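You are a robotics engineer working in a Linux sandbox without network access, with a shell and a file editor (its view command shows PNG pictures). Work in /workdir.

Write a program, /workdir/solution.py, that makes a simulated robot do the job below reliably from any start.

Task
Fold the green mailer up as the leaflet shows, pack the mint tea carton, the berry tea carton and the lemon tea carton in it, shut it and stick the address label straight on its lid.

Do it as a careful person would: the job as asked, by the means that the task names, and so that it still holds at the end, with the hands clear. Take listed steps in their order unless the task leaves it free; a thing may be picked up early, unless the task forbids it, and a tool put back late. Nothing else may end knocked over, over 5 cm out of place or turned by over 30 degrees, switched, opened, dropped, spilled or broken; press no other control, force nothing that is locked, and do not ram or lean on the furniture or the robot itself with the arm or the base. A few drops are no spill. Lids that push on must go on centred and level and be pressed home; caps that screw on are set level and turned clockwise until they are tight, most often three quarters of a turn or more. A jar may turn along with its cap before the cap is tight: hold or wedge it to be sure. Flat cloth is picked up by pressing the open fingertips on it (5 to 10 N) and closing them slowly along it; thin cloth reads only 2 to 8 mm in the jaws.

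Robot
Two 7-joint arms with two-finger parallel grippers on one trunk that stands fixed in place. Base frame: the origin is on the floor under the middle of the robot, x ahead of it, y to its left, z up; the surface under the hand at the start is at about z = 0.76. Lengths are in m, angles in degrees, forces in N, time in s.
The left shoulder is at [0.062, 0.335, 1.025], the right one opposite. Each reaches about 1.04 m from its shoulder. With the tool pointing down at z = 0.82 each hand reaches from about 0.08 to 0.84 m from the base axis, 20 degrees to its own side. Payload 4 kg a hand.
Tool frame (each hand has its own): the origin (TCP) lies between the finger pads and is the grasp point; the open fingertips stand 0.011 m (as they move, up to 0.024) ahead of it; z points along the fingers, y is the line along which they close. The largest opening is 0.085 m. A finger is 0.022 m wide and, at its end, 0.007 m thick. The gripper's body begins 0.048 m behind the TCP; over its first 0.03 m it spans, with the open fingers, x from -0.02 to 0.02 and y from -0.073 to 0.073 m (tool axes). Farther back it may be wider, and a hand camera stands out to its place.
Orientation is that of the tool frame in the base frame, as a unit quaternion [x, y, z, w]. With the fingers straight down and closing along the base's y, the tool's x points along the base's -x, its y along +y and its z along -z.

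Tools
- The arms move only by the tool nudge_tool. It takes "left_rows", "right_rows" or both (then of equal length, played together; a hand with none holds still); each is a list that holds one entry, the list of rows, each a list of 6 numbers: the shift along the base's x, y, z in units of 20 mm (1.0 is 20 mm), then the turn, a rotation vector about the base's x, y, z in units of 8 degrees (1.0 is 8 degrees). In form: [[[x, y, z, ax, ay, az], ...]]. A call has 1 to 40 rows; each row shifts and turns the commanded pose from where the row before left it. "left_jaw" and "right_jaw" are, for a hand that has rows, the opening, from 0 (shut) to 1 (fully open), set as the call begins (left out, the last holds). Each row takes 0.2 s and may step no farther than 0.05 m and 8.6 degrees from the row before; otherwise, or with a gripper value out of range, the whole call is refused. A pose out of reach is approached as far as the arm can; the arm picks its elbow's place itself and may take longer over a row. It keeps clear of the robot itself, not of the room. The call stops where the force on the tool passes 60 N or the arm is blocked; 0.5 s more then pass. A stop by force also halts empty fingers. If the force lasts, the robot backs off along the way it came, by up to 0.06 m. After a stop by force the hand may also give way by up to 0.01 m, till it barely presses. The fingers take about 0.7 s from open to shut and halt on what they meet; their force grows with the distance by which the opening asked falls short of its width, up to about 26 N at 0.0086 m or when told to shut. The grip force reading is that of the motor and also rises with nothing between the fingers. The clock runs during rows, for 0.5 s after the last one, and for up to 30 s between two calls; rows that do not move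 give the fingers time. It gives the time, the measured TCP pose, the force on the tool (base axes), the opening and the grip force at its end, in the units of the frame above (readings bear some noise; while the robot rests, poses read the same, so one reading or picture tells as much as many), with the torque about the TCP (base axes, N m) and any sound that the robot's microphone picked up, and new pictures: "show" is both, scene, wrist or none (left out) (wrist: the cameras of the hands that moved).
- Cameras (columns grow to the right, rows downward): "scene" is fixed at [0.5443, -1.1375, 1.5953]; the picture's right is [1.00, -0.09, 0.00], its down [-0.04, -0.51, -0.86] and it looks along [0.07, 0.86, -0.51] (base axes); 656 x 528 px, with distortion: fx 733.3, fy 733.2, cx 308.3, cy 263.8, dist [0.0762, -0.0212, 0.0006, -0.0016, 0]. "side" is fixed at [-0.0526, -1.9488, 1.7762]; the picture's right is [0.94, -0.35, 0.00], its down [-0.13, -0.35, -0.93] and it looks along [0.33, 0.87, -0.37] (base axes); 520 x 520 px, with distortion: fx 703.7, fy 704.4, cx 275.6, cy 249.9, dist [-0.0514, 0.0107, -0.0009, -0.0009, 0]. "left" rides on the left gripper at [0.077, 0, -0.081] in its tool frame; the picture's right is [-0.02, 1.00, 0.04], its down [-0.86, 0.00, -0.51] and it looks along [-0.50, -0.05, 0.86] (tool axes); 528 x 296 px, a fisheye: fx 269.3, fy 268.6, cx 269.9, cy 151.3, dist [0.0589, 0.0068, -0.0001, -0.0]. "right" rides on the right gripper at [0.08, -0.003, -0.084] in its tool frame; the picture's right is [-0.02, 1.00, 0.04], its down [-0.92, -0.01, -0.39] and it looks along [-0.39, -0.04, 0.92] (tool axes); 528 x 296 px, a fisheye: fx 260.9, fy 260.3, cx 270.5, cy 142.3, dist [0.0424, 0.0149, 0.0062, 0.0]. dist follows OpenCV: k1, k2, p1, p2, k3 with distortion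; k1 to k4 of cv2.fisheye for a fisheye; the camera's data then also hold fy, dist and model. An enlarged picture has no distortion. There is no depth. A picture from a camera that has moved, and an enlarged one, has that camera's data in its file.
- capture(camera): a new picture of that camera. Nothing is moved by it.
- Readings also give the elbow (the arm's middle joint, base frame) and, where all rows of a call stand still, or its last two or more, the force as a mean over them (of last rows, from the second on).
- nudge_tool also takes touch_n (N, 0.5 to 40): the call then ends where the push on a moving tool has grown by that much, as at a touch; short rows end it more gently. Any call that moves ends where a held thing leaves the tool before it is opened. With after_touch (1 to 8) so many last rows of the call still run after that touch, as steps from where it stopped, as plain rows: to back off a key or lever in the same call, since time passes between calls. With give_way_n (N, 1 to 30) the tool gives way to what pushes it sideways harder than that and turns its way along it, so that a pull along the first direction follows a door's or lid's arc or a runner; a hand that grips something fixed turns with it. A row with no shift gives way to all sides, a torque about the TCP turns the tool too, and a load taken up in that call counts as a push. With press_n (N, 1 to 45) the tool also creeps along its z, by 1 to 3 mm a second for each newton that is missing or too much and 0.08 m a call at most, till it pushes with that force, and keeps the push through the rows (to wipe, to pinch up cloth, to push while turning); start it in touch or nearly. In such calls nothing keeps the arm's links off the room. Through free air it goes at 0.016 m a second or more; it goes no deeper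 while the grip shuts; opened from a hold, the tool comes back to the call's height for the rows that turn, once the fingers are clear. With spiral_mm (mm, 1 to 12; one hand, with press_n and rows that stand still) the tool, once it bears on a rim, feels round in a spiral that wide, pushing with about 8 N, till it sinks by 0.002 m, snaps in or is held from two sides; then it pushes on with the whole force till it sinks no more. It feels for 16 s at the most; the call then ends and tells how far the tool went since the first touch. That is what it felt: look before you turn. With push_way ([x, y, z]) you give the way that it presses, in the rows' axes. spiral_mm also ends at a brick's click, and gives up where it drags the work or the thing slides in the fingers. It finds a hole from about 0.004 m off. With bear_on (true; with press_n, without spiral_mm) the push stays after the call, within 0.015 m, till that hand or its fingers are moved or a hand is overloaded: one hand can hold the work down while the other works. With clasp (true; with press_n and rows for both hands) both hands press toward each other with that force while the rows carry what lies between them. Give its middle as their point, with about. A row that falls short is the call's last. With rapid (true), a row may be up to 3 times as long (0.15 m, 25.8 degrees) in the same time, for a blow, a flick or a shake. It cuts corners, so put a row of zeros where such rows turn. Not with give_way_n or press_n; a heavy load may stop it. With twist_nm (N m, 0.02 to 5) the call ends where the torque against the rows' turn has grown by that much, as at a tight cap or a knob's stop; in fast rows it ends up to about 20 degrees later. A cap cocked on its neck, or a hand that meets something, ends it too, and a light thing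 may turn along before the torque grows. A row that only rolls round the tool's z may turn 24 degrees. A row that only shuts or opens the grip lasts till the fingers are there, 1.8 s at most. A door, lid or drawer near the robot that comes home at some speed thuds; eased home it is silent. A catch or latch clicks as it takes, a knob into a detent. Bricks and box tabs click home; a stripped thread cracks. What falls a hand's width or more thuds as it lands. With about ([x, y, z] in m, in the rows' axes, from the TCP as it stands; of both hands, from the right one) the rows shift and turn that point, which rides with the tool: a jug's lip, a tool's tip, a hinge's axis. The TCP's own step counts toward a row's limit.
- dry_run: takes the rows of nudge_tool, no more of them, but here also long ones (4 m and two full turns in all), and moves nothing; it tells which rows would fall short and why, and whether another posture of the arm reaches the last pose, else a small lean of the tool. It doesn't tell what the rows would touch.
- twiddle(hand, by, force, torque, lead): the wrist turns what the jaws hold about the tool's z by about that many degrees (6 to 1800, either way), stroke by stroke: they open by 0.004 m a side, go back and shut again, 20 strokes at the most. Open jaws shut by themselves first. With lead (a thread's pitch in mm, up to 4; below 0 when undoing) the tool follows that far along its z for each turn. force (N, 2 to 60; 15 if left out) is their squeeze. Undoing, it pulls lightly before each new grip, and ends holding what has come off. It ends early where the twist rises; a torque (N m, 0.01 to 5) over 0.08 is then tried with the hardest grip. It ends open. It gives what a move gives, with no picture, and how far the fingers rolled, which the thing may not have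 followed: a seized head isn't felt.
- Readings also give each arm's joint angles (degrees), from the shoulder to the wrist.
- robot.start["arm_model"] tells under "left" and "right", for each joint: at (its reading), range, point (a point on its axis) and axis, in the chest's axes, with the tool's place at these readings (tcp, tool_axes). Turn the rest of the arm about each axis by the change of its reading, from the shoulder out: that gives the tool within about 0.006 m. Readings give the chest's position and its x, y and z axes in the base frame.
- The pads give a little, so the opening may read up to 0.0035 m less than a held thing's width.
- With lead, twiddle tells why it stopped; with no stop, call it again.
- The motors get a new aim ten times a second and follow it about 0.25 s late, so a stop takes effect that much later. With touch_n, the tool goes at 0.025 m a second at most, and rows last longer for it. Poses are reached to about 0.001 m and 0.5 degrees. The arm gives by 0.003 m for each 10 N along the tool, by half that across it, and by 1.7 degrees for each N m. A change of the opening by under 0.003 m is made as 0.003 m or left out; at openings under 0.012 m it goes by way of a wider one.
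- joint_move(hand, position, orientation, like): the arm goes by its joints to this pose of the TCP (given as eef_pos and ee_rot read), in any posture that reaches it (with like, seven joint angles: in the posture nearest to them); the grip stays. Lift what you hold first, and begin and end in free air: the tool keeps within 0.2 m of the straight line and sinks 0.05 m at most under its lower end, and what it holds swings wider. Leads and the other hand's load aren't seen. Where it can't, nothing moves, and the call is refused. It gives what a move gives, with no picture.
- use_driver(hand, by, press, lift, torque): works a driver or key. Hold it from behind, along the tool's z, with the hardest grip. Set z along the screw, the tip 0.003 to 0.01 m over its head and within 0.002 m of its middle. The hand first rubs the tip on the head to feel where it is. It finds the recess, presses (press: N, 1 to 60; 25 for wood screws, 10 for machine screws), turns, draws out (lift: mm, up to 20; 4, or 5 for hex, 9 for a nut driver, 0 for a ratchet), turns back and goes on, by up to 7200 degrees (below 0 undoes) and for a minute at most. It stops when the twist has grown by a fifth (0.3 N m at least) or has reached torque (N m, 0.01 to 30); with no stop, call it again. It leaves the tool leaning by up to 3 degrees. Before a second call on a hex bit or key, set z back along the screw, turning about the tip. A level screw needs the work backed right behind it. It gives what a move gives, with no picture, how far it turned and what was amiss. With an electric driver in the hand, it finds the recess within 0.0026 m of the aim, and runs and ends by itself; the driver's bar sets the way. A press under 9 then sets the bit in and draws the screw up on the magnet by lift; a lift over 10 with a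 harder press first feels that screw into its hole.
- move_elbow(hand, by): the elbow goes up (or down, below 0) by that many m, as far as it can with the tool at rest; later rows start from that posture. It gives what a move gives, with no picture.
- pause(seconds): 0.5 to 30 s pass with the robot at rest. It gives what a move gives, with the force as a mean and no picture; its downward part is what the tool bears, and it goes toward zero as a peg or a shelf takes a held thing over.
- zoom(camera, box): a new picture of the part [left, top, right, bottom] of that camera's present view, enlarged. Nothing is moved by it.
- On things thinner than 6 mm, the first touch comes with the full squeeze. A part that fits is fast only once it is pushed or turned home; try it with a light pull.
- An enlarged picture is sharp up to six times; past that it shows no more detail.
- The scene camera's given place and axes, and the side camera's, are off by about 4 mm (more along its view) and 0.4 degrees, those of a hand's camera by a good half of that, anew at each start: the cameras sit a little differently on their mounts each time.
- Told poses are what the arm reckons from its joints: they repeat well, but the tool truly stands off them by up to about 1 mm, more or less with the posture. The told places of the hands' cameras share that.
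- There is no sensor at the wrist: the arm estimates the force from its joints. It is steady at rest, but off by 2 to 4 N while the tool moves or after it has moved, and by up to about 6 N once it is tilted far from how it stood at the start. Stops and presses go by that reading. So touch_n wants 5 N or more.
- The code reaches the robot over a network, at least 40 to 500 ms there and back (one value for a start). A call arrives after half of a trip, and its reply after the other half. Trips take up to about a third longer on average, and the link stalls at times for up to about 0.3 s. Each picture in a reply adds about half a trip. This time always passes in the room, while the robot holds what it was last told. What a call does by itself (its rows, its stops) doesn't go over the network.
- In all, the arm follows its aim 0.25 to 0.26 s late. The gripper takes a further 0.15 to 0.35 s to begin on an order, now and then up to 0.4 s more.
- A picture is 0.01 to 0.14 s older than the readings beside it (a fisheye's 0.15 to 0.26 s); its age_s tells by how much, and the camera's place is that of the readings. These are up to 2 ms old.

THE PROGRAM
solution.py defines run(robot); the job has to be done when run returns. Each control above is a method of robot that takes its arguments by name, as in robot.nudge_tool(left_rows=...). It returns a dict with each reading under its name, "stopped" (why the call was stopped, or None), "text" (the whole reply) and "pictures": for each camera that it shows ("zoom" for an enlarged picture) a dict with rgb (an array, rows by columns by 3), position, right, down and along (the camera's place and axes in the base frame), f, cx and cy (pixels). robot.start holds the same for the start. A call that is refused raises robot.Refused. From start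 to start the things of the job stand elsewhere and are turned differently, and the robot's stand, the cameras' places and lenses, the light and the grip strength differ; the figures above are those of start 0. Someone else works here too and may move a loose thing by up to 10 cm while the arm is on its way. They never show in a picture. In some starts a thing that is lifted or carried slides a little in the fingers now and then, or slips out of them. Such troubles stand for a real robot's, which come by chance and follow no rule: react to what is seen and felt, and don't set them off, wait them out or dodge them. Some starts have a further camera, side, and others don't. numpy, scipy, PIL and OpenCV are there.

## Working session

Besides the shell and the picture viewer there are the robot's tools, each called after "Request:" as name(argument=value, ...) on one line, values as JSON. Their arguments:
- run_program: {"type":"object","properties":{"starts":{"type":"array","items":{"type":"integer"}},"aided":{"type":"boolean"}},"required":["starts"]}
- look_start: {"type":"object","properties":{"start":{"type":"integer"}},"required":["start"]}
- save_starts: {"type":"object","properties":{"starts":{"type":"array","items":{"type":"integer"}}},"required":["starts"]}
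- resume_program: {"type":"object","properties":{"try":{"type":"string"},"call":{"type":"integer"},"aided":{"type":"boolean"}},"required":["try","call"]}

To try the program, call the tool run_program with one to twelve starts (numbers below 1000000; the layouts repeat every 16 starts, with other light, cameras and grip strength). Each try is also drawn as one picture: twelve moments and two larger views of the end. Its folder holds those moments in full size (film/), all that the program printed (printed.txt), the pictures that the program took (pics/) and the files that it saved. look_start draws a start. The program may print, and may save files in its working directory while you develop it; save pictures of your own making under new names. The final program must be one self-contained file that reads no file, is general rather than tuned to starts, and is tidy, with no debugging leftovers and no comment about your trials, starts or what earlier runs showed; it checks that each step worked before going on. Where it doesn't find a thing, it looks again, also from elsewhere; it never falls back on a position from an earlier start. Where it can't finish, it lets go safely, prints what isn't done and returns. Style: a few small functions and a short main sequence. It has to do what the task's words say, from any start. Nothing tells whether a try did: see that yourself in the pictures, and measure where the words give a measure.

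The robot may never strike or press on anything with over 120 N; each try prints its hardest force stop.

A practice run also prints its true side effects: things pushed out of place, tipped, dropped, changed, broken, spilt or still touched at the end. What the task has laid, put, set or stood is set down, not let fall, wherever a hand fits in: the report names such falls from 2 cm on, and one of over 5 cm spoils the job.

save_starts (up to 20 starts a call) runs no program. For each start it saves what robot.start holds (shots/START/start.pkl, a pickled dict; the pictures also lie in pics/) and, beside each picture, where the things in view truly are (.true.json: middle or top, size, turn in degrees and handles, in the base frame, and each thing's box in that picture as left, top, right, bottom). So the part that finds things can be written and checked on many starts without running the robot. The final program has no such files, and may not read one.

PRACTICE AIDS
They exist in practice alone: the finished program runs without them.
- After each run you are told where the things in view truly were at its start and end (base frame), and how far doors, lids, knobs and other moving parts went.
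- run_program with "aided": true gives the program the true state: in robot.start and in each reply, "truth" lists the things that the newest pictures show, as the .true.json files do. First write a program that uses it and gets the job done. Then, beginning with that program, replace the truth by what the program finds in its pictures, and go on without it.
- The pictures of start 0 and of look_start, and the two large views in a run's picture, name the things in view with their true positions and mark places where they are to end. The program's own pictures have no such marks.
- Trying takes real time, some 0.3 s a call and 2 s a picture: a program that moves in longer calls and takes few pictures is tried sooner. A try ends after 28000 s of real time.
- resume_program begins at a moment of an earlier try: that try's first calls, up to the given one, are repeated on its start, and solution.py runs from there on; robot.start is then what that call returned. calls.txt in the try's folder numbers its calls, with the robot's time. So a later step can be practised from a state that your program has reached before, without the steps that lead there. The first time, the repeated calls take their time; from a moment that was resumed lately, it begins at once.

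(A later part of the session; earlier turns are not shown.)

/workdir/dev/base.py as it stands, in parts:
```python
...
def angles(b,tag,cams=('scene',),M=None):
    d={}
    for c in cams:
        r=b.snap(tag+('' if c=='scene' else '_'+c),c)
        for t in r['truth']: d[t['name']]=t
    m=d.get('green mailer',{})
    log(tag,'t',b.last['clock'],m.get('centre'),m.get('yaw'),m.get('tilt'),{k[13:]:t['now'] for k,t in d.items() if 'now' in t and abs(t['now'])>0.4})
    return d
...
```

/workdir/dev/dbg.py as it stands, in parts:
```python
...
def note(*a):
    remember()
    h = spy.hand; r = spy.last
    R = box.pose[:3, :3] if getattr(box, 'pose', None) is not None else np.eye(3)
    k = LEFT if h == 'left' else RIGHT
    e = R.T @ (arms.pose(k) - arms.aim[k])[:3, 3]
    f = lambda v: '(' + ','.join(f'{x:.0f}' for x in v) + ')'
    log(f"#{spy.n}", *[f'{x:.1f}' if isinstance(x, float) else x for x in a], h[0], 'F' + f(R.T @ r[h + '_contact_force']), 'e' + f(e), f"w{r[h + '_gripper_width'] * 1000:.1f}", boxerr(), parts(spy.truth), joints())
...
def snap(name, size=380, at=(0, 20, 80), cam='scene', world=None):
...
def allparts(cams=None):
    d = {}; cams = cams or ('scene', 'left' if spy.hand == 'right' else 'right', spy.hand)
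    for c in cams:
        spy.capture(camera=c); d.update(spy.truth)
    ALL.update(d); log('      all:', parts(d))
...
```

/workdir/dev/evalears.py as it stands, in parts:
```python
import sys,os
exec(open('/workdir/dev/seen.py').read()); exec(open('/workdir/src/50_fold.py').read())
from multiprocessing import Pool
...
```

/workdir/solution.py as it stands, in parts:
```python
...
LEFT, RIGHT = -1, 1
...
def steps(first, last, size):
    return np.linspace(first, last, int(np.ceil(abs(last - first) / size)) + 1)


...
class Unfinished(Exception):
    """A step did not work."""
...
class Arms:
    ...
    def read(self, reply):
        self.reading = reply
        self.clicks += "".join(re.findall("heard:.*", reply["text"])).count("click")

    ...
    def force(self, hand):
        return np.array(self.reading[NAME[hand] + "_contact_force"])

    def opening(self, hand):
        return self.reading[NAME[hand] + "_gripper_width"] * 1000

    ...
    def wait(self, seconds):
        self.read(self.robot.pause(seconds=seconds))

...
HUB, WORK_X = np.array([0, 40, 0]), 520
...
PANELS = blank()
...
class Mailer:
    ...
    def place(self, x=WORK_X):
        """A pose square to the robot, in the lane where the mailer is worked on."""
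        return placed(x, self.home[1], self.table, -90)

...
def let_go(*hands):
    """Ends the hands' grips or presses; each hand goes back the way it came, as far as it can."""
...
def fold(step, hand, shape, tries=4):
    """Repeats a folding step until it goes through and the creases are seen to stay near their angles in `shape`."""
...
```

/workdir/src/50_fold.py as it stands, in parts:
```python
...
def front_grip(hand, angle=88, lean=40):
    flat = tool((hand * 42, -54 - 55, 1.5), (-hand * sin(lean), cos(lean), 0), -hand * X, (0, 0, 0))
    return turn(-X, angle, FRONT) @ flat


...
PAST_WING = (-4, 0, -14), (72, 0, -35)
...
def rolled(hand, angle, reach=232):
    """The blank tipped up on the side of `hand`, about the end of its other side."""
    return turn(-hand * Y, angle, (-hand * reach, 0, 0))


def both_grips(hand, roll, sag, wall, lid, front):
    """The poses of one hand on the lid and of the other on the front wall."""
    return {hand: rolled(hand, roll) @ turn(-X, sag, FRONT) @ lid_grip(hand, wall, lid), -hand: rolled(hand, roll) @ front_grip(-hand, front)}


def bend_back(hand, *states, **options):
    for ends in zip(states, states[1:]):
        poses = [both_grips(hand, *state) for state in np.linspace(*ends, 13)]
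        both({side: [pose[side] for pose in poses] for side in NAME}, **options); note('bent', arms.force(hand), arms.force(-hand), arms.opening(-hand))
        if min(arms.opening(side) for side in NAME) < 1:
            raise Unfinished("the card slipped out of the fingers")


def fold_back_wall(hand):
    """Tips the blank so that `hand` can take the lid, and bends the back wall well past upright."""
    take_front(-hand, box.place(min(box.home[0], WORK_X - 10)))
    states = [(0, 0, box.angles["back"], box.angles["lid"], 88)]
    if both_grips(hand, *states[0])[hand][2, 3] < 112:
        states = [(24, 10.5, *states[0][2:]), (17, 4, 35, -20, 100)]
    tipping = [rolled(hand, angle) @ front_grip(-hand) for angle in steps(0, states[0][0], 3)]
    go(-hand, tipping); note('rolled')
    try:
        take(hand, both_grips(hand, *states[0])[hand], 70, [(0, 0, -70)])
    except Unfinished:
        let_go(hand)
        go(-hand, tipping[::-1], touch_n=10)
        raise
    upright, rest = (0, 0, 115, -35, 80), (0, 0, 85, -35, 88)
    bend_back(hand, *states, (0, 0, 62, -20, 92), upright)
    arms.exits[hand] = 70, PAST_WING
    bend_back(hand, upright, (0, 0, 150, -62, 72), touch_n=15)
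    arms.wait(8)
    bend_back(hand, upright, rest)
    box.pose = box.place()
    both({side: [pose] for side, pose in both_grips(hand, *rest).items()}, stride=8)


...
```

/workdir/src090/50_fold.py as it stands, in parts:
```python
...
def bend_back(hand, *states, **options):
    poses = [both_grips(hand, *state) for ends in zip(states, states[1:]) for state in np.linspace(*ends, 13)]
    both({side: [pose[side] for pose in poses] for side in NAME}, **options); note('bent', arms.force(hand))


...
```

```bash
cd /workdir && cat src/10_geom.py src/30_model.py src/45_common.py; cat runs/092_start70006/log.txt runs/093_start70006/log.txt | cut -c1-220
```

```text
"""Folds the green mailer, packs the three tea cartons in it, shuts it and sticks the address label on its lid.

Lengths are in mm, angles in degrees, and poses are 4 x 4 matrices. The mailer's frame lies on the table under the middle
of its base, with u to the right and v from the front wall to the back wall. LEFT and RIGHT stand for a hand or a side.
"""
import contextlib
import re

import cv2
import numpy as np
from scipy.spatial.transform import Rotation

LEFT, RIGHT = -1, 1
NAME = {LEFT: "left", RIGHT: "right"}
X, Y, Z = np.eye(3)
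TIP, WRIST = 24.0, (0, 0, -309)


# Geometry

def sin(degrees):
    return np.sin(np.radians(degrees))


def cos(degrees):
    return np.cos(np.radians(degrees))


def bearing(vector):
    return np.degrees(np.arctan2(vector[1], vector[0]))


def wrap(degrees, near=0, period=360):
    return (degrees - near + period / 2) % period - period / 2 + near


def unit(vector):
    return np.asarray(vector, float) / np.linalg.norm(vector)


def shift(*offset):
    pose = np.eye(4)
    pose[:3, 3] = np.ravel(offset)
    return pose


def turn(axis, degrees, about=(0, 0, 0)):
    pose = np.eye(4)
    pose[:3, :3] = Rotation.from_rotvec(unit(axis) * np.radians(degrees)).as_matrix()
    return shift(about) @ pose @ shift(np.negative(about))


def apply(pose, points):
    return np.asarray(points, float) @ pose[:3, :3].T + pose[:3, 3]


def apart(pose, other):
    return np.linalg.norm((pose - other)[:3, 3])


def tool(place, along=-Z, camera=-Y, point=(0, 0, TIP)):
    """The tool pose with its fingers `along`, its camera toward `camera` and its `point` at `place`."""
    z = unit(along)
    x = unit(camera - z * np.dot(camera, z))
    pose = np.eye(4)
    pose[:3, :3] = np.column_stack([x, np.cross(z, x), z])
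    return shift(place) @ pose @ shift(np.negative(point))


def fingertip(opening):
    """How far the fingertips stand ahead of the TCP."""
    return np.interp(opening, [0, 30, 51, 70, 85], [24, 23.5, 21, 16, 11])


def leaning(toward, degrees):
    """The direction of the fingers of a hand that leans `toward` a level direction."""
    return -unit(toward) * sin(degrees) - Z * cos(degrees)


def steps(first, last, size):
    return np.linspace(first, last, int(np.ceil(abs(last - first) / size)) + 1)


# The shapes of the things

FRONT, BACK, LID, TUCK = (np.array([0, v, 1.5]) for v in (-54, 54, 122, 226.7))
HUB, WORK_X = np.array([0, 40, 0]), 520
LABEL_PLACE = shift(20, 2, 70)
CARTON, CARTON_PANEL, LABEL = (81, 49, 17), (71, 40, 0), (50, 70, 0)


def mirrored(half):
    return half + [(-u, v) for u, v in half[::-1]]


def blank():
    """The mailer's panels as they lie flat: name -> (parent, point on the crease, its axis, outline)."""
    panels = {
        "base": (None, None, None, mirrored([(88.2, -54), (88.2, 54)])),
        "front": ("base", FRONT, -X, mirrored([(0, -111.5), (7, -114.5), (10, -121.5), (86.3, -121.5), (86.3, -54)])),
        "back": ("base", BACK, X, mirrored([(86.3, 54), (86.3, 122)])),
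        "lid": ("back", LID, X, mirrored([(78, 122), (78, 226.7)])),
        "tuck": ("lid", TUCK, X, mirrored([(72.7, 226.7), (72.7, 268), (69.8, 279), (61.7, 287), (50.7, 290)])),
    }
    sides = {
        "front ear": ("front", 84.8, [(84.8, -57), (135, -57), (135, -104.5), (110, -118), (84.8, -120)]),
        "back ear": ("back", 84.8, [(84.8, 57), (135, 57), (135, 104.5), (110, 118), (84.8, 120)]),
        "outer": ("base", 88.2, [(88.2, -55.5), (156.3, -55.5), (156.3, 55.5), (88.2, 55.5)]),
        "top": ("outer", 156.3, [(156.3, -52), (163, -52), (163, 52), (156.3, 52)]),
        "inner": ("top", 163, [(163, -51.5), (229, -48.3), (229, 48.3), (163, 51.5)]),
        "wing": ("lid", 76.6, [(76.6, 125), (95, 130), (108, 137), (120, 148), (136, 169), (136, 199.5), (76.6, 221)]),
    }
    for side in NAME:
        for name, (parent, crease, outline) in sides.items():
            parent = parent if parent in panels else (parent, side)
            panels[name, side] = (parent, (side * crease, 0, 1.5), -side * Y, [(side * u, v) for u, v in outline])
    return panels


PANELS = blank()
LOOSE = ["front", "back", "lid", "tuck"] + [(name, side) for name in ("outer", "wing") for side in NAME]


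def panel_poses(angles):
    poses = {}
    for name, (parent, crease, axis, _) in PANELS.items():
        poses[name] = poses[parent] @ turn(axis, angles.get(name, 0), crease) if parent else np.eye(4)
    return poses


# Handling the mailer

class Mailer:
    """What is known of the mailer: its pose, the angles of its creases and the room around it."""

    def __init__(self):
        self.pose, self.angles = placed(540, 0, 760, -90), dict.fromkeys(PANELS, 0)
        self.home = self.clearance = None

    @property
    def table(self):
        return self.pose[2, 3]

    def place(self, x=WORK_X):
        """A pose square to the robot, in the lane where the mailer is worked on."""
        return placed(x, self.home[1], self.table, -90)

    def squeeze(self, pose, margin=18, more=()):
        """The cost of a pose in which the blank, or `more` points that go with it, come close to other things."""
        return 10 * max(0, margin - self.clearance(apply(pose, np.vstack([*OUTLINES.values(), *more]))))

    def fit(self, views, guess, shape):
        """Fits the pose, and the angles that `shape` gives a guess for, to the views."""
        bent = lambda values: self.angles | dict(zip(shape, values[4:]))
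        faces = lambda values: mailer_faces(placed(*values[:4]), bent(values))
        values, agreement = refine(views, green, faces, [*place_of(guess), *shape.values()], [10, 10, 0.01, 5] + [10] * len(shape))
        seen('mailer', views, faces(values), agreement, placed(*values[:4]), dict(zip(shape, values[4:])))
        return agreement, placed(*values[:4]), bent(values)

    def locate(self, views, shapes=({},)):
        """Measures the mailer anew; `shapes` holds the crease angles that it may have by now."""
        guess, loose = self.pose, {name: self.angles[name] for name in LOOSE if 3 < abs(self.angles[name]) != 90}
        for _ in range(2):
            agreement, pose, angles = max((self.fit(views, guess, loose | shape) for shape in shapes), key=lambda fit: fit[0])
            if agreement > 0.6:
                self.pose, self.angles = pose, angles
                return True
            guess = search(views, green, lambda pose: mailer_faces(pose, self.angles | shapes[0]), guess, range(-30, 31, 6), 132)
        return False


def both(paths, **options):
    return arms.move_both({hand: [box.pose @ pose for pose in path] for hand, path in paths.items()}, **options)


def go(hand, path, **options):
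    """Moves a hand along poses given in the mailer's frame."""
    return both({hand: path}, **options)


def travel(hand, pose, height=130, **options):
    arms.travel({hand: box.pose @ pose}, box.table + height, **options)


def local(hand):
    return np.linalg.inv(box.pose) @ arms.pose(hand)


def rise(hand, distance=60, **options):
    return arms.move(hand, [shift(0, 0, distance) @ arms.pose(hand)], **options)


def touch_down(hand):
    """Lowers a hand until it feels a touch twice at the same height, since the force reading strays on the way."""
    for _ in range(6):
        before = arms.pose(hand)
        rise(hand, -50, stride=1.5, touch_n=6); note('lowered', local(hand)[:3, 3])
        if apart(before, arms.pose(hand)) < 3:
            return


def press(hand, force, bear_on=True):
    """Presses straight down; the slant of the push makes up for the way the arm gives."""
    way = unit(0.35 * unit((shoulder(hand) - arms.pose(hand)[:3, 3]) * (1, 1, 0)) - Z)
    arms.move(hand, [arms.pose(hand)] * 8, press_n=force, push_way=way.tolist(), bear_on=bear_on)
    back = -arms.pose(hand)[:3, :3].T @ way
    opening, offsets = arms.exits.get(hand, (None, [20 * back]))
    arms.exits[hand] = opening, [0.68 * force * back + offset for offset in [0, *offsets]]


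def pinch(hand, thickness=3):
    width = arms.grip(hand, 0); note('taken')
    if abs(width - thickness) > 1.7:
        raise Unfinished("the fingers missed the card")


def take(hand, grip, opening=45, way=((0, 0, -60),), thickness=3):
    """Pinches the card; the hand comes in, and later leaves, by the `way` (in the tool's frame)."""
    path = [grip @ shift(offset) for offset in reversed(way)] + [grip]
    travel(hand, path[0], height=205, jaw=opening)
    arms.exits[hand] = opening, way
    if go(hand, path, stride=5, touch_n=14):
        raise Unfinished("the fingers ran into the card")
    pinch(hand, thickness)


def let_go(*hands):
    """Ends the hands' grips or presses; each hand goes back the way it came, as far as it can."""
    for hand in hands:
        opening, way = arms.exits.pop(hand, (None, ()))
        if opening:
            arms.grip(hand, opening)
        path = [arms.pose(hand) @ shift(offset) for offset in way]
        with contextlib.suppress(Unfinished):
            arms.move(hand, path)
            if path and apart(path[-1], arms.pose(hand)) > 5:
                arms.move(hand, path[-1:])


def look_from(poses):
    try:
        arms.travel(poses, box.table + 215, jaw=85)
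    except Unfinished:
        if any(local(hand)[2, 3] < 180 for hand in poses):
            raise
    for hand, pose in poses.items():
        arms.settle(hand, pose)
    return arms.look(*poses)


def lookout(hand, ahead=-20):
    return tool(box.pose[:3, 3] + (ahead, -hand * 165, 215), leaning(-hand * Y, 20), -hand * Y)


def find_mailer(*shapes):
    """Takes the hands off the mailer and looks at it, from other places too if need be."""
    let_go(*reversed(list(arms.exits)))
    for ahead in (-20, -80, 50):
        if box.locate(look_from({hand: lookout(hand, ahead) for hand in NAME}), shapes or ({},)):
            return
    raise Unfinished("the mailer was not seen in the shape that it should have by now")


def persist(step, *arguments, tries=3):
    """Repeats a step until its own checks pass."""
    for left in reversed(range(tries)):
        try:
            return step(*arguments)
        except Unfinished:
            log('   RETRY', step.__name__, sys.exc_info()[1])
            if not left:
                raise


def fold(step, hand, shape, tries=4):
    """Repeats a folding step until it goes through and the creases are seen to stay near their angles in `shape`."""
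    for _ in range(tries):
        trouble = None
        try:
            step(hand)
        except Unfinished as error:
            trouble = error; log('   TROUBLE', step.__name__, trouble)
        stages = np.linspace(list(shape.values()), [box.angles[name] for name in shape], 3 if shape else 1)
        find_mailer(*(dict(zip(shape, stage)) for stage in stages))
        if not trouble and all(box.angles[name] > angle - 15 for name, angle in shape.items() if angle > 0):
            return
    raise trouble or Unfinished("a crease sprang back")


# Laying the flat mailer square

def surveys():
    """Yields sets of views of the whole table, each from other places."""
    for x, y in ((530, 0), (470, 60), (590, -60)):
        views = []
        for side, camera in ((135, Y), (200, -Y)):
            views += look_from({hand: tool((x, y - hand * side, 1020), -Z, hand * camera) for hand in NAME})
        yield views


def survey_blank():
    """Finds the flat mailer and the free room around it."""
    for views in surveys():
        pose = find_blank(views, arms.cameras)
        if pose is not None:
            box.pose, box.clearance = pose, clearance_map(views, pose); seen('mailer', views, mailer_faces(pose), 1, pose)
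            return
    raise Unfinished("the flat mailer was not found")


def feel_table(hand, place):
    """Touches the flat card to learn the table's height."""
    pose = tool(place, -Z, hand * box.pose[1, :3])
    travel(hand, shift(0, 0, 16) @ pose, jaw=0)
    if not go(hand, [shift(0, 0, -12) @ pose], stride=1, touch_n=6):
        raise Unfinished("the table was not felt")
    box.pose[2, 3] = apply(arms.pose(hand), (0, 0, TIP))[2] - 3; note('felt')


def choose_home():
    """Where the blank has room to lie square to the robot, and the right hand has room beside it."""
    aisle = [(225, v, 0) for v in range(-55, 180, 6)]
    nearest = max(485, np.vstack(mailer_faces(box.pose))[:, 0].min() + 75)
    cost = lambda x, y: sum(box.squeeze(placed(ahead, y, 0, -90), 25, aisle) for ahead in (x, WORK_X)) + 4 * x + abs(y)
    return min((cost(x, y), x, y) for x in nearest + np.array([0, 12, 24]) for y in box.pose[1, 3] + np.arange(-120, 121, 2))[1:]


def way_home():
    first, last = (place_of(pose @ shift(HUB)) for pose in (box.pose, box.place(box.home[0])))
    first[3] = wrap(first[3], -90)
    path = [placed(*state) @ shift(-HUB) for state in np.linspace(first, last, int(abs(first[3] + 90) / 15) + 2)[1:]]
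    detour = lambda pose: min(range(-60, 61, 6), key=lambda y: box.squeeze(shift(0, y, 0) @ pose) + abs(y))
    return [shift(0, detour(pose), 0) @ pose for pose in path[:-1]] + [path[-1] @ turn(Z, np.clip(-90 - first[3], -4, 4))]


def slide_blank(path):
    """Presses both hands' fingertips on the blank and draws it along the path."""
    midway = turn(Z, wrap(place_of(path[-1])[3] - place_of(box.pose)[3]) / 2) @ box.pose
    across = midway[:3, :3].T @ -Y
    tips = {hand: tool(hand * 96 * across, leaning(hand * across, 8), hand * across) for hand in NAME}
    arms.travel({hand: box.pose @ shift(0, 0, 12) @ tip for hand, tip in tips.items()}, box.table + 130, jaw=0)
    arms.move_both({hand: [pose @ shift(0, 0, -0.5) @ tip for pose in [box.pose] * 3 + path] for hand, tip in tips.items()}, stride=10)
    box.pose = path[-1]; note('slid', arms.force(LEFT))
    both({hand: [shift(0, 0, 30) @ tip] for hand, tip in tips.items()}, loaded=True)


def square_blank():
    """Turns the flat mailer square to the robot."""
    survey_blank()
    box.home = choose_home(); log('   home', np.array(box.home))
    feel_table(LEFT if box.pose[1, 3] > 0 else RIGHT, (0, 0, 0))
    for _ in range(12):
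        find_mailer()
        if np.abs(place_of(np.linalg.inv(box.place(box.home[0])) @ box.pose) / (16, 16, 1, 6)).max() < 1:
            return
        slide_blank(way_home()[:3])
    raise Unfinished("the flat mailer did not follow the fingers")
left_eef_pos: [0.4297, -0.0843, 0.8195]
left_ee_rot: [-0.66, 0.669, -0.252, -0.231]
left_contact_force: [-0.8, -1.0, -2.5]
left_gripper_width: 0.0027
left_grasp_force: 25.6
left_joint angles: [-1.3, 55.1, -50.4, 110.3, 40.6, 7.0, 25.7]
left_elbow: [0.402, 0.3451, 1.2692]
right_eef_pos: [0.6603, -0.2821, 0.8595]
right_ee_rot: [0.687, 0.345, 0.196, -0.609]
right_contact_force: [-2.1, -3.2, 0.0]
right_gripper_width: 0.07
right_grasp_force: 0.1
right_joint angles: [-33.8, 94.3, -65.9, 32.9, -4.9, 97.7, 63.0]
right_elbow: [0.4039, -0.5709, 0.9989]
right joints allow a turn about the tool's z of: [250.0, -120.0]
stopped in row 5 (right hand): the force on the tool changed by as much as was asked; the commanded pose now lies on the row's line, as far along as the tool got
      all: B=26 F=88 Lfe=-12 lid=19 Rfe=-12
{'centre': [0.486, -0.127, 0.765], 'yaw': -90.0, 'tilt': 0}
-1 [-42.7 -55.3  55.5]
1 [155.1 175.3  95.5]
RESULT mint  [-371.   75.   24.   92.] t0 berry [-456.   71.   24.  -83.] t0 lemon [-290.   94.   24.  -62.] t0 addre [322.  57.  76.  13.] t0 B=26 F=88 Lfe=-12 lid=19 Rfe=-12
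3.2 3.2
      all: F=87 lid=-8 Rw=6
#76 bent [-0.6 -8.4  1.1] [-2.4  4.1 -1.3] 4.1 r F(8,-1,1) e(1,1,2) w3.2 box(-15,-6,63,3,t23) F=120 lid=-7 Rw=6 
#77 bent [ 3.6 -9.3  4.8] [-5.7  8.8 18.2] 10.4 r F(9,4,5) e(2,2,3) w3.2 box(-0,-26,14,2,t15) B=14 F=131 lid=12 
#78 bent [  3.3 -13.2  16.7] [ 0.9  8.1 18.9] 17.7 r F(13,3,17) e(3,2,5) w3.2 box(-1,-43,1,5,t0) B=79 F=142 Lfe=-11 Rw=5 
#79 bent [-0.7 -9.2 -1. ] [0.7 2.4 9.3] 0.0 r F(9,-1,-1) e(0,0,0) w3.2 box(-1,-49,1,2,t1) B=88 F=143 Lfe=-11 lid=-3 
   TROUBLE step the card slipped out of the fingers
#89 [0] see mailer q=0.09 [ 485.5 -127.   764.   -92. ] err [-0.6 31.5 -0.  -1. ] tilt 35 F=88 B=77 lid=-56 | F=81
#89 [1] see mailer q=0.20 [ 461.6 -127.7  764.   -96.3] err [ 0.5  7.6 -0.  -5.3] tilt 35 F=98 B=40 lid=6 | F=81
#89 [2] see mailer q=0.74 [ 445.1 -126.7  764.   -91.5] err [-0.1 -8.9 -0.  -0.5] tilt 35 F=105 B=-1 lid=0 | F=81
#92 taken l F(-1,-1,-1) e(-0,0,-1) w0.0 box(-3,33,31,-10,t34) B=35 F=86 
   TROUBLE step the fingers missed the card
#99 [3] see mailer q=0.30 [ 475.6 -116.7  764.  -100.8] err [-7.7 -3.9 -0.   0.2] tilt 34 F=101 B=88 lid=-24 | F=86
#99 [4] see mailer q=0.22 [ 468.8 -129.   764.   -99. ] err [ 5.6 -8.3 -0.   2. ] tilt 34 F=106 B=3 lid=-3 | F=86
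#99 [5] see mailer q=0.55 [ 468.8 -123.4  764.  -101.4] err [ 0.2 -9.4 -0.  -0.4] tilt 34 F=109 B=-0 lid=0 | F=86
#99 [6] see mailer q=0.32 [ 477.8 -105.7  764.  -100.9] err [-18.9  -3.9  -0.    0.1] tilt 34 F=101 B=74 lid=-22 | F=86
#99 [7] see mailer q=0.27 [ 477.9 -104.9  764.  -100.9] err [-19.7  -3.9  -0.    0.1] tilt 34 F=101 B=10 lid=-9 | F=86
#99 [8] see mailer q=0.55 [ 473.1 -125.2  764.  -101.3] err [ 1.2 -4.8 -0.  -0.3] tilt 34 F=102 B=-4 lid=4 | F=86
#104 [9] see mailer q=0.06 [ 451.8 -124.8  764.   -95.5] err [  4.8 -25.8  -0.    5.5] tilt 34 F=105 B=77 lid=-28 | F=86
#104 [10] see mailer q=0.10 [ 456.1 -124.   764.   -96.8] err [  3.2 -21.7  -0.    4.2] tilt 34 F=105 B=17 lid=-13 | F=86
#104 [11] see mailer q=0.48 [ 468.3 -123.5  764.  -101.2] err [ 0.4 -9.8 -0.  -0.2] tilt 34 F=105 B=-0 lid=-0 | F=86
#104 [12] see mailer q=0.21 [ 486.8 -138.5  764.  -101. ] err [11.5 11.2 -0.  -0. ] tilt 34 F=103 B=74 lid=-40 | F=86
#104 [13] see mailer q=0.23 [ 489.5 -125.8  764.  -100.8] err [-1.4 11.4 -0.   0.2] tilt 34 F=104 B=40 lid=3 | F=86
#104 [14] see mailer q=0.33 [ 488.  -132.3  764.  -100.9] err [ 5.3 11.2 -0.   0.1] tilt 34 F=105 B=-14 lid=15 | F=86
#109 [15] see mailer q=0.15 [ 470.3 -120.3  764.  -101.3] err [-3.2 -8.5 -0.  -0.3] tilt 34 F=106 B=90 lid=-16 | F=86
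#109 [16] see mailer q=0.35 [ 461.  -126.9  764.   -98.7] err [  5.2 -16.3  -0.    2.3] tilt 34 F=116 B=1 lid=1 | F=86
#109 [17] see mailer q=0.66 [ 468.4 -123.5  764.  -101.2] err [ 0.3 -9.7 -0.  -0.2] tilt 34 F=107 B=0 lid=-1 | F=86
#112 taken l F(-0,-2,-3) e(-0,1,-0) w0.0 box(-2,34,31,-10,t34) B=34 F=86 
   TROUBLE step the fingers missed the card
#118 [18] see mailer q=0.28 [ 490.2 -117.8  764.  -110.7] err [ -5.3 -14.7  -0.    0.3] tilt 34 F=111 B=90 lid=-34 | F=86
#118 [19] see mailer q=0.66 [ 492.5 -124.9  764.  -110.9] err [  0.5 -10.   -0.    0.1] tilt 34 F=107 B=0 lid=-1 | F=86
#118 [20] see mailer q=0.67 [ 492.6 -124.8  764.  -110.9] err [ 0.4 -9.9 -0.   0.1] tilt 34 F=107 B=0 lid=-1 | F=86
#121 taken l F(1,-3,-2) e(-0,1,-0) w0.0 box(-2,34,31,-9,t34) B=34 F=86 
   TROUBLE step the fingers missed the card
#128 [21] see mailer q=0.08 [ 479.7 -123.8  764.  -109.2] err [ 13.  -44.8  -0.   10.8] tilt 34 F=113 B=72 lid=-23 | F=86
#128 [22] see mailer q=0.48 [ 515.5 -130.6  764.  -120.2] err [  0.9 -10.4  -0.   -0.2] tilt 34 F=103 B=0 lid=-1 | F=86
#128 [23] see mailer q=0.50 [ 515.8 -130.3  764.  -120.3] err [  0.6 -10.4  -0.   -0.3] tilt 34 F=103 B=0 lid=-1 | F=86
#128 [24] see mailer q=0.18 [ 520.4 -129.   764.  -121.1] err [-2.9 -7.  -0.  -1.1] tilt 34 F=107 B=70 lid=-20 | F=86
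#128 [25] see mailer q=0.31 [ 516.9 -129.7  764.  -120.9] err [-0.5 -9.6 -0.  -0.9] tilt 34 F=109 B=-2 lid=22 | F=86
#128 [26] see mailer q=0.57 [ 516.  -130.1  764.  -120.4] err [  0.2 -10.2  -0.   -0.4] tilt 34 F=110 B=0 lid=-1 | F=86
#133 [27] see mailer q=0.28 [ 515.1 -128.3  764.  -119.9] err [ -0.9 -11.9   0.    0.1] tilt 34 F=108 B=91 lid=-49 | F=86
#133 [28] see mailer q=0.62 [ 514.8 -130.8  764.  -120.2] err [  1.5 -11.    0.   -0.2] tilt 34 F=107 B=0 lid=-1 | F=86
#133 [29] see mailer q=0.62 [ 515.5 -130.7  764.  -120.3] err [  1.  -10.4   0.   -0.3] tilt 34 F=107 B=-0 lid=0 | F=86
<run_path>.Unfinished: the fingers missed the card ['run1456', 'main1509', 'fold715', 'fold708', 'step1501', 'fold_back_wall881', 'take_front841', 'take652', 'pinch642']
      all: F=86
RESULT mint  [-346. -158.   23.  122.] t0 berry [-417. -204.   23.  -53.] t0 lemon [-286. -101.   23.  -32.] t0 addre [263. 173.  75.  43.] t0 B=34 F=86
```

```bash
cd /workdir && for d in $(ls -d runs/0[678]*_start* | tail -60); do [ -f $d/log.txt ] && grep -q bent $d/log.txt && { echo "$d"; grep -E "bent|rolled" $d/log.txt | head -2 | cut -c1-170; }; done | tail -75
```

```text
runs/073_start20012
#53 rolled l F(1,-1,2) e(0,-0,0) w2.8   
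#57 bent [ 5.5 -7.4  8.4] r F(7,5,8) e(2,4,5) w3.2   
runs/078_start30006
#67 rolled l F(-2,-1,0) e(0,-1,-0) w2.7 box(-16,-3,87,0,t26) F=79 Li=4 Lt=5 
#71 bent [ 1.8 -5.1 10.8] r F(5,2,11) e(2,1,7) w3.3 box(1,-6,2,-1,t0) B=105 F=81 lid=-24 
runs/078_start30022
#75 rolled l F(2,-1,-2) e(0,1,-1) w2.7 box(-16,0,86,0,t26) F=78 Lo=5 
#79 bent [ 3.1 -2.6  5.8] r F(3,3,6) e(2,3,5) w3.2 box(1,-5,2,-1,t0) B=105 F=81 lid=-23 
runs/078_start30038
#68 rolled l F(-1,1,2) e(-0,0,0) w2.7 box(-17,0,87,0,t26) F=78 Lo=4 
#72 bent [ 3.9 -2.7  9.4] r F(3,4,9) e(2,2,5) w3.0 box(1,-5,2,-1,t0) B=106 F=81 lid=-24 
runs/078_start30054
#67 rolled l F(-1,0,-1) e(0,-1,-1) w2.9 box(-17,-1,85,0,t25) F=78 Li=3 Lt=4 
#71 bent [ 7.5 -3.6  6.8] r F(4,7,7) e(3,3,6) w4.7 box(0,-6,2,0,t0) B=101 F=81 lid=-16 
runs/082_start30006
#81 rolled l F(1,0,1) e(-0,-1,-0) w2.7   
#85 bent [ 3.8 -5.5 10.2] r F(6,4,10) e(2,2,7) w3.3   
runs/083_start30000
#52 rolled l F(0,-1,-0) e(-1,0,-0) w2.8   
#56 bent [ 8.6 -6.1  6.1] r F(6,9,6) e(2,4,4) w3.1   
runs/083_start30001
#51 rolled l F(1,1,-1) e(-0,-1,-0) w2.9   
#55 bent [ 3.1 -1.3  5.2] r F(1,3,5) e(2,2,5) w3.2   
runs/083_start30003
#60 rolled l F(1,1,-0) e(1,-1,0) w2.8   
#64 bent [ 3.1 -7.5  5.6] r F(8,3,6) e(1,3,5) w3.1   
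runs/083_start30004
#53 rolled l F(-1,-1,-1) e(0,0,0) w2.7   
#57 bent [ 1.5 -3.6  8. ] r F(4,1,8) e(3,4,5) w4.7   
runs/083_start30010
#50 rolled l F(1,1,1) e(1,-0,1) w2.9   
#54 bent [ 3.3 -3.8  5.1] r F(4,3,5) e(2,3,5) w3.2   
runs/083_start30012
#54 rolled l F(-1,-1,-2) e(-0,-0,-0) w2.9   
#58 bent [ 6.9 -8.1  7.6] r F(8,7,8) e(2,3,6) w3.2   
runs/083_start40001
#51 rolled l F(0,3,2) e(-0,0,1) w2.7   
#55 bent [ 3.1 -3.3  4.1] r F(3,3,4) e(2,3,4) w5.3   
runs/083_start40006
#66 rolled l F(-0,-0,1) e(0,-0,-0) w2.7   
#70 bent [ 6.4 -6.3  5.5] r F(6,6,6) e(3,3,3) w3.3   
runs/083_start40007
#64 rolled l F(3,1,-5) e(0,1,-0) w2.9   
#68 bent [ 9.3 -8.1  0.2] r F(8,9,0) e(6,6,2) w3.3   
runs/083_start40009
#85 rolled l F(-2,-1,1) e(0,1,1) w2.9   
#89 bent [ 4.1 -3.9  3.4] r F(4,4,3) e(2,3,5) w3.5   
runs/083_start40011
#53 rolled l F(3,5,2) e(0,-0,1) w2.9   
#57 bent [ 6.7 -4.1  8.3] r F(4,7,8) e(2,3,5) w3.3   
runs/083_start40013
#61 rolled l F(1,2,0) e(0,0,0) w2.8   
#65 bent [ 3.2 -2.5 10.5] r F(3,3,10) e(2,4,4) w3.2   
```

```bash
cd /workdir && ls runs/094_start70006 runs/094_start70006/film; cat runs/094_start70006/joints.txt | cut -c1-200; sed -n 55,80p runs/090_start70006/calls.txt | cut -c1-250
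```

```text
runs/094_start70006:
calls.txt
film
film.png
joints.txt
log.txt
pics
printed.txt
s079_fail.png
seen.pkl
solution.py
states.pkl

runs/094_start70006/film:
00_181s.png
01_181s.png
02_193s.png
03_193s.png
04_204s.png
05_204s.png
06_204s.png
07_204s.png
08_204s.png
09_204s.png
10_205s.png
11_205s.png
71 nudge_tool 186 [-25, 82, -79, 104, 33, 27, 45, 446, -53, 882, 1, 3, -2] [-25, 85, -59, 37, -6, 90, 17, 674, -192, 885, -4, -4, -1]
72 nudge_tool 189 [-18, 88, -81, 85, 24, 50, 46, 459, -62, 867, 1, 3, 0] [-28, 82, -62, 45, -5, 86, 31, 661, -185, 913, -5, -6, 1]
73 nudge_tool 193 [-14, 80, -75, 89, 28, 43, 40, 452, -76, 843, 0, 4, 0] [-35, 86, -69, 54, -2, 80, 48, 643, -199, 903, -4, -8, 1]
74 nudge_tool 196 [-9, 73, -70, 91, 33, 39, 32, 445, -86, 828, -5, 7, 18] [-42, 92, -73, 62, 0, 76, 65, 615, -219, 884, 2, -10, 4]
75 nudge_tool 199 [-6, 61, -59, 105, 42, 17, 25, 441, -84, 824, 2, 8, 24] [-50, 91, -76, 77, 4, 66, 75, 570, -218, 898, 6, -12, 7]
76 nudge_tool 202 [12, 45, -31, 118, 42, -11, 22, 425, -86, 821, 5, 7, 25] [-57, 92, -78, 91, 9, 57, 86, 522, -215, 896, 4, -13, 8]
77 nudge_tool 204 [14, 44, -29, 119, 40, -14, 22, 421, -87, 826, 0, 2, 10] [-59, 92, -79, 94, 10, 55, 88, 513, -216, 898, 0, -6, 3]
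55 144.0 s nudge_tool
56 145.0 s nudge_tool
57 145.8 s nudge_tool
58 154.7 s nudge_tool
59 155.8 s joint_move
60 156.9 s pause
61 157.0 s capture
62 157.1 s capture
63 164.5 s nudge_tool
64 167.3 s nudge_tool
65 168.9 s nudge_tool
66 169.9 s nudge_tool
67 172.3 s nudge_tool
68 177.6 s nudge_tool
69 181.2 s nudge_tool
70 183.0 s nudge_tool
71 191.4 s nudge_tool
72 193.3 s nudge_tool
73 201.9 s pause
74 203.3 s nudge_tool
75 204.9 s nudge_tool
76 206.3 s nudge_tool
77 208.6 s nudge_tool
78 209.6 s nudge_tool
79 216.0 s nudge_tool
80 216.8 s joint_move
```

```bash
cd /workdir && cp src090/50_fold.py src/50_fold.py && python3 - <<'E'
p='src/50_fold.py'; s=open(p).read()
s=s.replace("note('bent', arms.force(hand))","note('bent', arms.force(hand), arms.force(-hand), arms.opening(-hand))")
old=s[s.index("def fold_back_wall(hand):"):s.index("    arms.exits[hand] = 70, PAST_WING\n    bend_back(hand, upright, (0, 0, 150")]
new='''def start_crease(hand, states):
    """Takes the lid and bends the back wall part way; goes back if the front wall works loose in the other hand."""
    take(hand, both_grips(hand, *states[0])[hand], 70, [(0, 0, -70)])
    bend_back(hand, *states)
    if not 1 < arms.opening(-hand) < 6.5:
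        bend_back(hand, *states[::-1])
        raise Unfinished("the front wall slid in the fingers")


def fold_back_wall(hand):
    """Tips the blank so that `hand` can take the lid, and bends the back wall well past upright."""
    take_front(-hand, box.place(min(box.home[0], WORK_X - 10)))
    slanted, upright, rest = (0, 0, 62, -20, 92), (0, 0, 115, -35, 80), (0, 0, 85, -35, 88)
    states = [(0, 0, box.angles["back"], box.angles["lid"], 88), slanted]
    if both_grips(hand, *states[0])[hand][2, 3] < 112:
        states = [(24, 10.5, *states[0][2:]), (17, 4, 35, -20, 100), slanted]
    tipping = [rolled(hand, angle) @ front_grip(-hand) for angle in steps(0, states[0][0], 3)]
    go(-hand, tipping); note('rolled')
    try:
        start_crease(hand, states)
    except Unfinished:
        let_go(hand)
        go(-hand, tipping[::-1], touch_n=10)
        raise
    bend_back(hand, slanted, upright)
'''
s=s.replace(old,new); open(p,'w').write(s)
E
cat > dev/x35.py <<'E'
def main():
    global take, take_front, go
    box.angles = dict.fromkeys(PANELS, 0) | {'front': 85}; box.home = [485, -127]; arms.clicks = 0
    arms.holding = {LEFT: True, RIGHT: True}; arms.exits = {LEFT: (45, [(32, 0, -38)]), RIGHT: (70, [(0, 0, -70)])}
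    arms.wait(0.5); allparts(); note('start')
    real = take, take_front, go
    def skip(i):
        def f(*a, **k): globals()[('take', 'take_front', 'go')[i]] = real[i]
        return f
    take, take_front, go = skip(0), skip(1), skip(2)
    fold(fold_back_wall, RIGHT, {"back": 72, "lid": -25})
    snap('done')
E
cat dev/state.py | cut -c1-300; cat src/*.py dev/dbg.py dev/state.py dev/x35.py > solution.py; diff src/50_fold.py src090/50_fold.py | head -60
```

```text
N0 = 70
STATE = ([485.0, -127.0, 764.0, -90], {'base': 0.0, 'front': 90.0, 'back': 90.0, 'lid': -26.23950181452298, 'tuck': 0.0, ('front ear', -1): 90.0, ('back ear', -1): 90.0, ('outer', -1): 90.0, ('top', -1): 90.0, ('inner', -1): 90.0, ('wing', -1): 0.0, ('front ear', 1): 90.0, ('back ear', 1): 90.0, ('o
88,97c88
<     both({side: [pose[side] for pose in poses] for side in NAME}, **options); note('bent', arms.force(hand), arms.force(-hand), arms.opening(-hand))
< 
< 
< def start_crease(hand, states):
<     """Takes the lid and bends the back wall part way; goes back if the front wall works loose in the other hand."""
<     take(hand, both_grips(hand, *states[0])[hand], 70, [(0, 0, -70)])
<     bend_back(hand, *states)
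<     if not 1 < arms.opening(-hand) < 6.5:
<         bend_back(hand, *states[::-1])
<         raise Unfinished("the front wall slid in the fingers")
---
>     both({side: [pose[side] for pose in poses] for side in NAME}, **options); note('bent', arms.force(hand))
103,106c94,96
<     slanted, upright, rest = (0, 0, 62, -20, 92), (0, 0, 115, -35, 80), (0, 0, 85, -35, 88)
<     states = [(0, 0, box.angles["back"], box.angles["lid"], 88), slanted]
<     if both_grips(hand, *states[0])[hand][2, 3] < 112:
<         states = [(24, 10.5, *states[0][2:]), (17, 4, 35, -20, 100), slanted]
---
>     states = [(0, 0, box.angles["back"], box.angles["lid"], 88)]
>     if both_grips(hand, *states[0])[hand][2, 3] < 80:
>         states = [(24, 10.5, *states[0][2:]), (17, 4, 35, -20, 100)]
110c100
<         start_crease(hand, states)
---
>         take(hand, both_grips(hand, *states[0])[hand], 70, [(0, 0, -70)])
115c105,106
<     bend_back(hand, slanted, upright)
---
>     upright, rest = (0, 0, 115, -35, 80), (0, 0, 85, -35, 88)
>     bend_back(hand, *states, (0, 0, 62, -20, 92), upright)
```

Request:
resume_program(try="090_start70006", call=70, aided=true)

```text
start 70006: the program ran to its end; ended at 225 s after 24 calls; force stops 0; side effects: none; picture: runs/095_start70006/film.png
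truly, at the start (base frame, m): green mailer middle [0.579, -0.112, 0.765], turned -135.0 degrees; mint tea carton middle [0.566, 0.239, 0.779], turned 5.0 degrees; green mailer inside top [0.582, -0.115, 0.766], turned -135.0 degrees; berry tea carton middle [0.557, 0.324, 0.779], turned -170.0 degrees; lemon tea carton middle [0.589, 0.159, 0.779], turned -149.0 degrees; address label middle [0.543, -0.449, 0.838], turned -77.0 degrees; tea carton board middle [0.578, 0.234, 0.767], turned 7.0 degrees; green mailer right front ear middle [0.441, -0.129, 0.765], turned to -0.0 degrees (shut 90.0, open 0.0); green mailer right wall top middle [0.467, -0.226, 0.765], turned to 0.0 degrees (shut 90.0, open 0.0); green mailer right outer wall middle [0.493, -0.199, 0.765], turned to -0.0 degrees (shut 90.0, open 0.0); green mailer right inner wall middle [0.441, -0.252, 0.765], turned to 0.0 degrees (shut 90.0, open 0.0); green mailer left front ear middle [0.594, 0.027, 0.765], turned to -0.0 degrees (shut 90.0, open 0.0); green mailer front wall middle [0.517, -0.05, 0.765], turned to 0.0 degrees (shut 90.0, open 0.0); green mailer right back ear middle [0.565, -0.25, 0.765], turned to 0.0 degrees (shut 90.0, open 0.0); green mailer back wall middle [0.642, -0.174, 0.765], turned to -0.0 degrees (shut 90.0, open 0.0); water jug middle [0.783, 0.45, 0.868], turned 123.0 degrees
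truly, at the end (base frame, m): green mailer middle [0.522, -0.126, 0.765], turned -91.0 degrees; mint tea carton middle [0.582, 0.244, 0.779], turned 11.0 degrees; green mailer inside top [0.526, -0.126, 0.766], turned -91.0 degrees; berry tea carton middle [0.564, 0.327, 0.779], turned -163.0 degrees; lemon tea carton middle [0.614, 0.167, 0.779], turned -143.0 degrees; address label middle [0.543, -0.449, 0.838], turned -77.0 degrees; green mailer right lid wing middle [0.624, -0.23, 0.87], turned to 0.6 degrees (shut 90.0, open 0.0); green mailer left lid wing middle [0.628, -0.026, 0.87], turned to 0.9 degrees (shut 90.0, open 0.0); green mailer left front ear middle [0.467, -0.016, 0.797], turned to -1.2 degrees (shut 90.0, open 0.0); green mailer right front ear middle [0.463, -0.234, 0.797], turned to -0.3 degrees (shut 90.0, open 0.0); green mailer right back ear middle [0.582, -0.236, 0.796], turned to -2.7 degrees (shut 90.0, open 0.0); green mailer left back ear middle [0.587, -0.019, 0.796], turned to -2.7 degrees (shut 90.0, open 0.0); green mailer left wall top middle [0.526, 0.034, 0.765], turned to 0.5 degrees (shut 90.0, open 0.0); green mailer left inner wall middle [0.526, 0.07, 0.766], turned to 0.6 degrees (shut 90.0, open 0.0); green mailer right wall top middle [0.519, -0.286, 0.765], turned to 0.1 degrees (shut 90.0, open 0.0); green mailer right inner wall middle [0.518, -0.323, 0.765], turned to 0.1 degrees (shut 90.0, open 0.0)
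truly, parts that move: green mailer right front ear turns from 90 (shut) to 0 (open) degrees: -0 at the start, -0.5 to -0 on the way, -0.3 at the end; green mailer right wall top turns from 90 (shut) to 0 (open) degrees: 0 at the start, 0 to 0.1 on the way, 0.1 at the end; green mailer right outer wall turns from 90 (shut) to 0 (open) degrees: -0 at the start, -0 to -0 on the way, -0 at the end; green mailer right inner wall turns from 90 (shut) to 0 (open) degrees: 0 at the start, 0 to 0.1 on the way, 0.1 at the end; green mailer left front ear turns from 90 (shut) to 0 (open) degrees: -0 at the start, -1.2 to -0 on the way, -1.2 at the end; green mailer front wall turns from 90 (shut) to 0 (open) degrees: 0 at the start, 0 to 113.2 on the way, 84.1 at the end; green mailer right back ear turns from 90 (shut) to 0 (open) degrees: 0 at the start, -15.8 to 0.1 on the way, -2.7 at the end; green mailer back wall turns from 90 (shut) to 0 (open) degrees: -0 at the start, -2.5 to 143.5 on the way, 77.2 at the end
```

```bash
cd /workdir && cat runs/095_start70006/log.txt | cut -c1-260; cat runs/095_start70006/joints.txt | head -8| cut -c1-200
```

```text
      all: F=87 lid=-8 Rw=6
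#74 start r F(4,-2,1) e(0,0,0) w3.2 box(-18,2,71,1,t18) F=87 lid=-8 Rw=6 
#74 rolled r F(4,-2,1) e(0,0,0) w3.2 box(-18,2,71,1,t18) F=87 lid=-8 Rw=6 
#75 bent [  9.1 -10.6   5.9] [-7.8 10.  23.9] 4.8 r F(11,9,6) e(5,6,6) w3.2 box(-3,-11,14,1,t15) B=23 F=113 lid=5 
#76 bent [  5.1 -12.8   2.4] [-11.    1.5  17.6] 4.8 r F(13,5,2) e(1,-2,-3) w3.6 box(-7,-4,1,5,t1) B=114 F=83 lid=-32 Rw=5 
#77 bent [  6.7 -13.2  11.8] [-9.2  6.  11.6] 3.6 r F(13,7,12) e(0,2,4) w4.4 box(-11,0,1,2,t0) B=140 F=73 lid=-48 
#79 bent [-0.4 -8.6  0.8] [-5.6  6.6  3.6] 3.6 r F(9,-0,1) e(-3,-4,-3) w3.2 box(-10,5,1,2,t1) B=92 F=90 lid=-43 
#88 [0] see mailer q=0.86 [ 521.8 -125.8  764.   -91.4] err [-0.2 -0.2  1.  -0.4] tilt 0 F=85 B=78 lid=-31 | 
#88 [1] see mailer q=0.86 [ 521.7 -125.8  764.   -91.4] err [-0.2 -0.3  1.  -0.4] tilt 0 F=85 B=78 lid=-31 | 
#88 [2] see mailer q=0.41 [ 521.7 -125.2  764.   -91.4] err [-0.8 -0.4  1.  -0.4] tilt 0 F=85 B=-4 lid=-4 | 
      all: 
RESULT mint  [-371.   54.   24.  102.] t0 berry [-454.   34.   24.  -72.] t0 lemon [-295.   87.   24.  -52.] t0 addre [323.  27.  76.  14.] t0 B=77 F=84 lid=-29
71 pause 184 [-27, 73, -70, 120, 41, 0, 45, 429, -45, 892, -1, 0, -2] [-26, 87, -56, 37, -8, 90, 3, 674, -206, 854, -2, -4, 1]
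75 nudge_tool 190 [-5, 58, -57, 106, 35, 16, 30, 430, -85, 833, -8, 10, 24] [-39, 93, -71, 55, -2, 81, 58, 629, -220, 878, 9, -11, 6]
76 nudge_tool 194 [12, 46, -32, 118, 35, -12, 28, 418, -88, 816, -11, 2, 18] [-58, 92, -78, 92, 10, 56, 86, 521, -216, 893, 5, -13, 2]
77 nudge_tool 197 [24, 43, -19, 124, 27, -24, 34, 414, -82, 814, -9, 6, 12] [-63, 95, -78, 100, 14, 51, 93, 484, -216, 874, 7, -13, 12]
78 pause 206 [24, 43, -19, 124, 28, -24, 34, 414, -82, 814, -9, 6, 11] [-63, 96, -78, 99, 14, 51, 93, 484, -216, 871, 5, -14, 7]
79 nudge_tool 209 [0, 55, -49, 110, 39, 7, 26, 433, -83, 816, -6, 7, 4] [-44, 91, -71, 68, -2, 74, 64, 586, -212, 884, 0, -9, 1]
80 nudge_tool 210 [-4, 59, -54, 104, 40, 13, 30, 465, -85, 818, -4, 4, -1] [-40, 92, -72, 58, -1, 79, 64, 624, -216, 886, 0, -10, 0]
81 nudge_tool 212 [-4, 60, -54, 104, 40, 14, 31, 466, -88, 820, -2, 2, -2] [-40, 92, -72, 58, -2, 78, 64, 624, -213, 886, -2, -6, 2]
```

```bash
cd /workdir && sed -n '/^def clearance_map/,/^def [a-z_]*(/p' src/40_vision.py; ls runs/090_start70006/pics | head -30; cat dev/mont.py; ls dev
```

```text
def clearance_map(views, pose):
    """A function that tells how far points lie from the cartons and the dark things beside the flat mailer."""
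    cell, blank = 4, mailer_faces(pose)
    grid = level_grid(pose[:3, 3], 520, cell)
    cells = lambda points: (points - grid[0, 0])[:, :2] / cell
    free = cv2.dilate(paint(map(cells, blank), grid.shape), np.ones((5, 5))) > 0
    free |= grid[..., 0] < np.vstack(blank)[:, 0].min() + 40
    for view in views:
        light = sample(view.rgb[..., 1], view.pixels(grid))
        free |= light > 0.7 * np.nanpercentile(light, 75)
    for colour in CARTONS.values():
        carton, _, agreement = find_block(views[::2], colour, CARTON_PANEL, shift(pose[:3, 3] + (0, 330, 24)), 180, (2, 3))
        free &= agreement * paint(map(cells, block_faces(carton, 100, 70, 0)), grid.shape) < 0.5
    free = cv2.morphologyEx(cv2.morphologyEx(np.uint8(free), cv2.MORPH_CLOSE, np.ones((3, 3))), cv2.MORPH_OPEN, np.ones((25, 25)))
    distance = cell * (cv2.distanceTransform(free, cv2.DIST_L2, 5) - cv2.distanceTransform(1 - free, cv2.DIST_L2, 5))
    return lambda points: sample(distance, cells(points)[None], 0).min()
000_left.json
000_left.png
000_right.json
000_right.png
000_scene.json
000_scene.png
000_side.json
000_side.png
004_left.json
004_left.png
005_right.json
005_right.png
012_left.json
012_left.png
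013_right.json
013_right.png
020_left.json
020_left.png
021_right.json
021_right.png
031_left.json
031_left.png
032_right.json
032_right.png
041_left.json
041_left.png
042_right.json
042_right.png
051_left.json
051_left.png
import sys
from PIL import Image, ImageDraw
run=sys.argv[1]; n=sys.argv[2:]
W,H=440,247
cols=3
im=Image.new('RGB',(W*cols,H*((len(n)+cols-1)//cols)))
for i,k in enumerate(n):
    f=k[:3]+{'l':'_left','r':'_right'}.get(k[3:],k[3:])
    p=Image.open(f'runs/{run}/pics/{f}.png').convert('RGB').resize((W,H))
    ImageDraw.Draw(p).text((4,4),k,fill=(255,0,0))
    im.paste(p,((i%cols)*W,(i//cols)*H))
im.save('pics/b.png')
base.py
boardwatch.py
cam.py
clear.py
cmap.py
dbg.py
e1.py
e2.py
e3.py
e4.py
elb.py
elb2.py
elb3.py
elb4.py
ends.py
evalcarton.py
evalears.py
evalfit.py
evallabel.py
evalmap.py
evalplain.py
evaltop.py
fake.py
kin.py
label_exp.py
labelviews.py
lay.py
lay2.py
mkstate.py
mont.py
off.py
refit.py
regcarton.py
seen.py
state.py
why.py
x1.py
x2.py
x20.py
x21.py
x22.py
x23.py
x24.py
x25.py
x26.py
x3.py
x30.py
x31.py
x32.py
x33.py
x34.py
x35.py
x4.py
x5.py
x6.py
```

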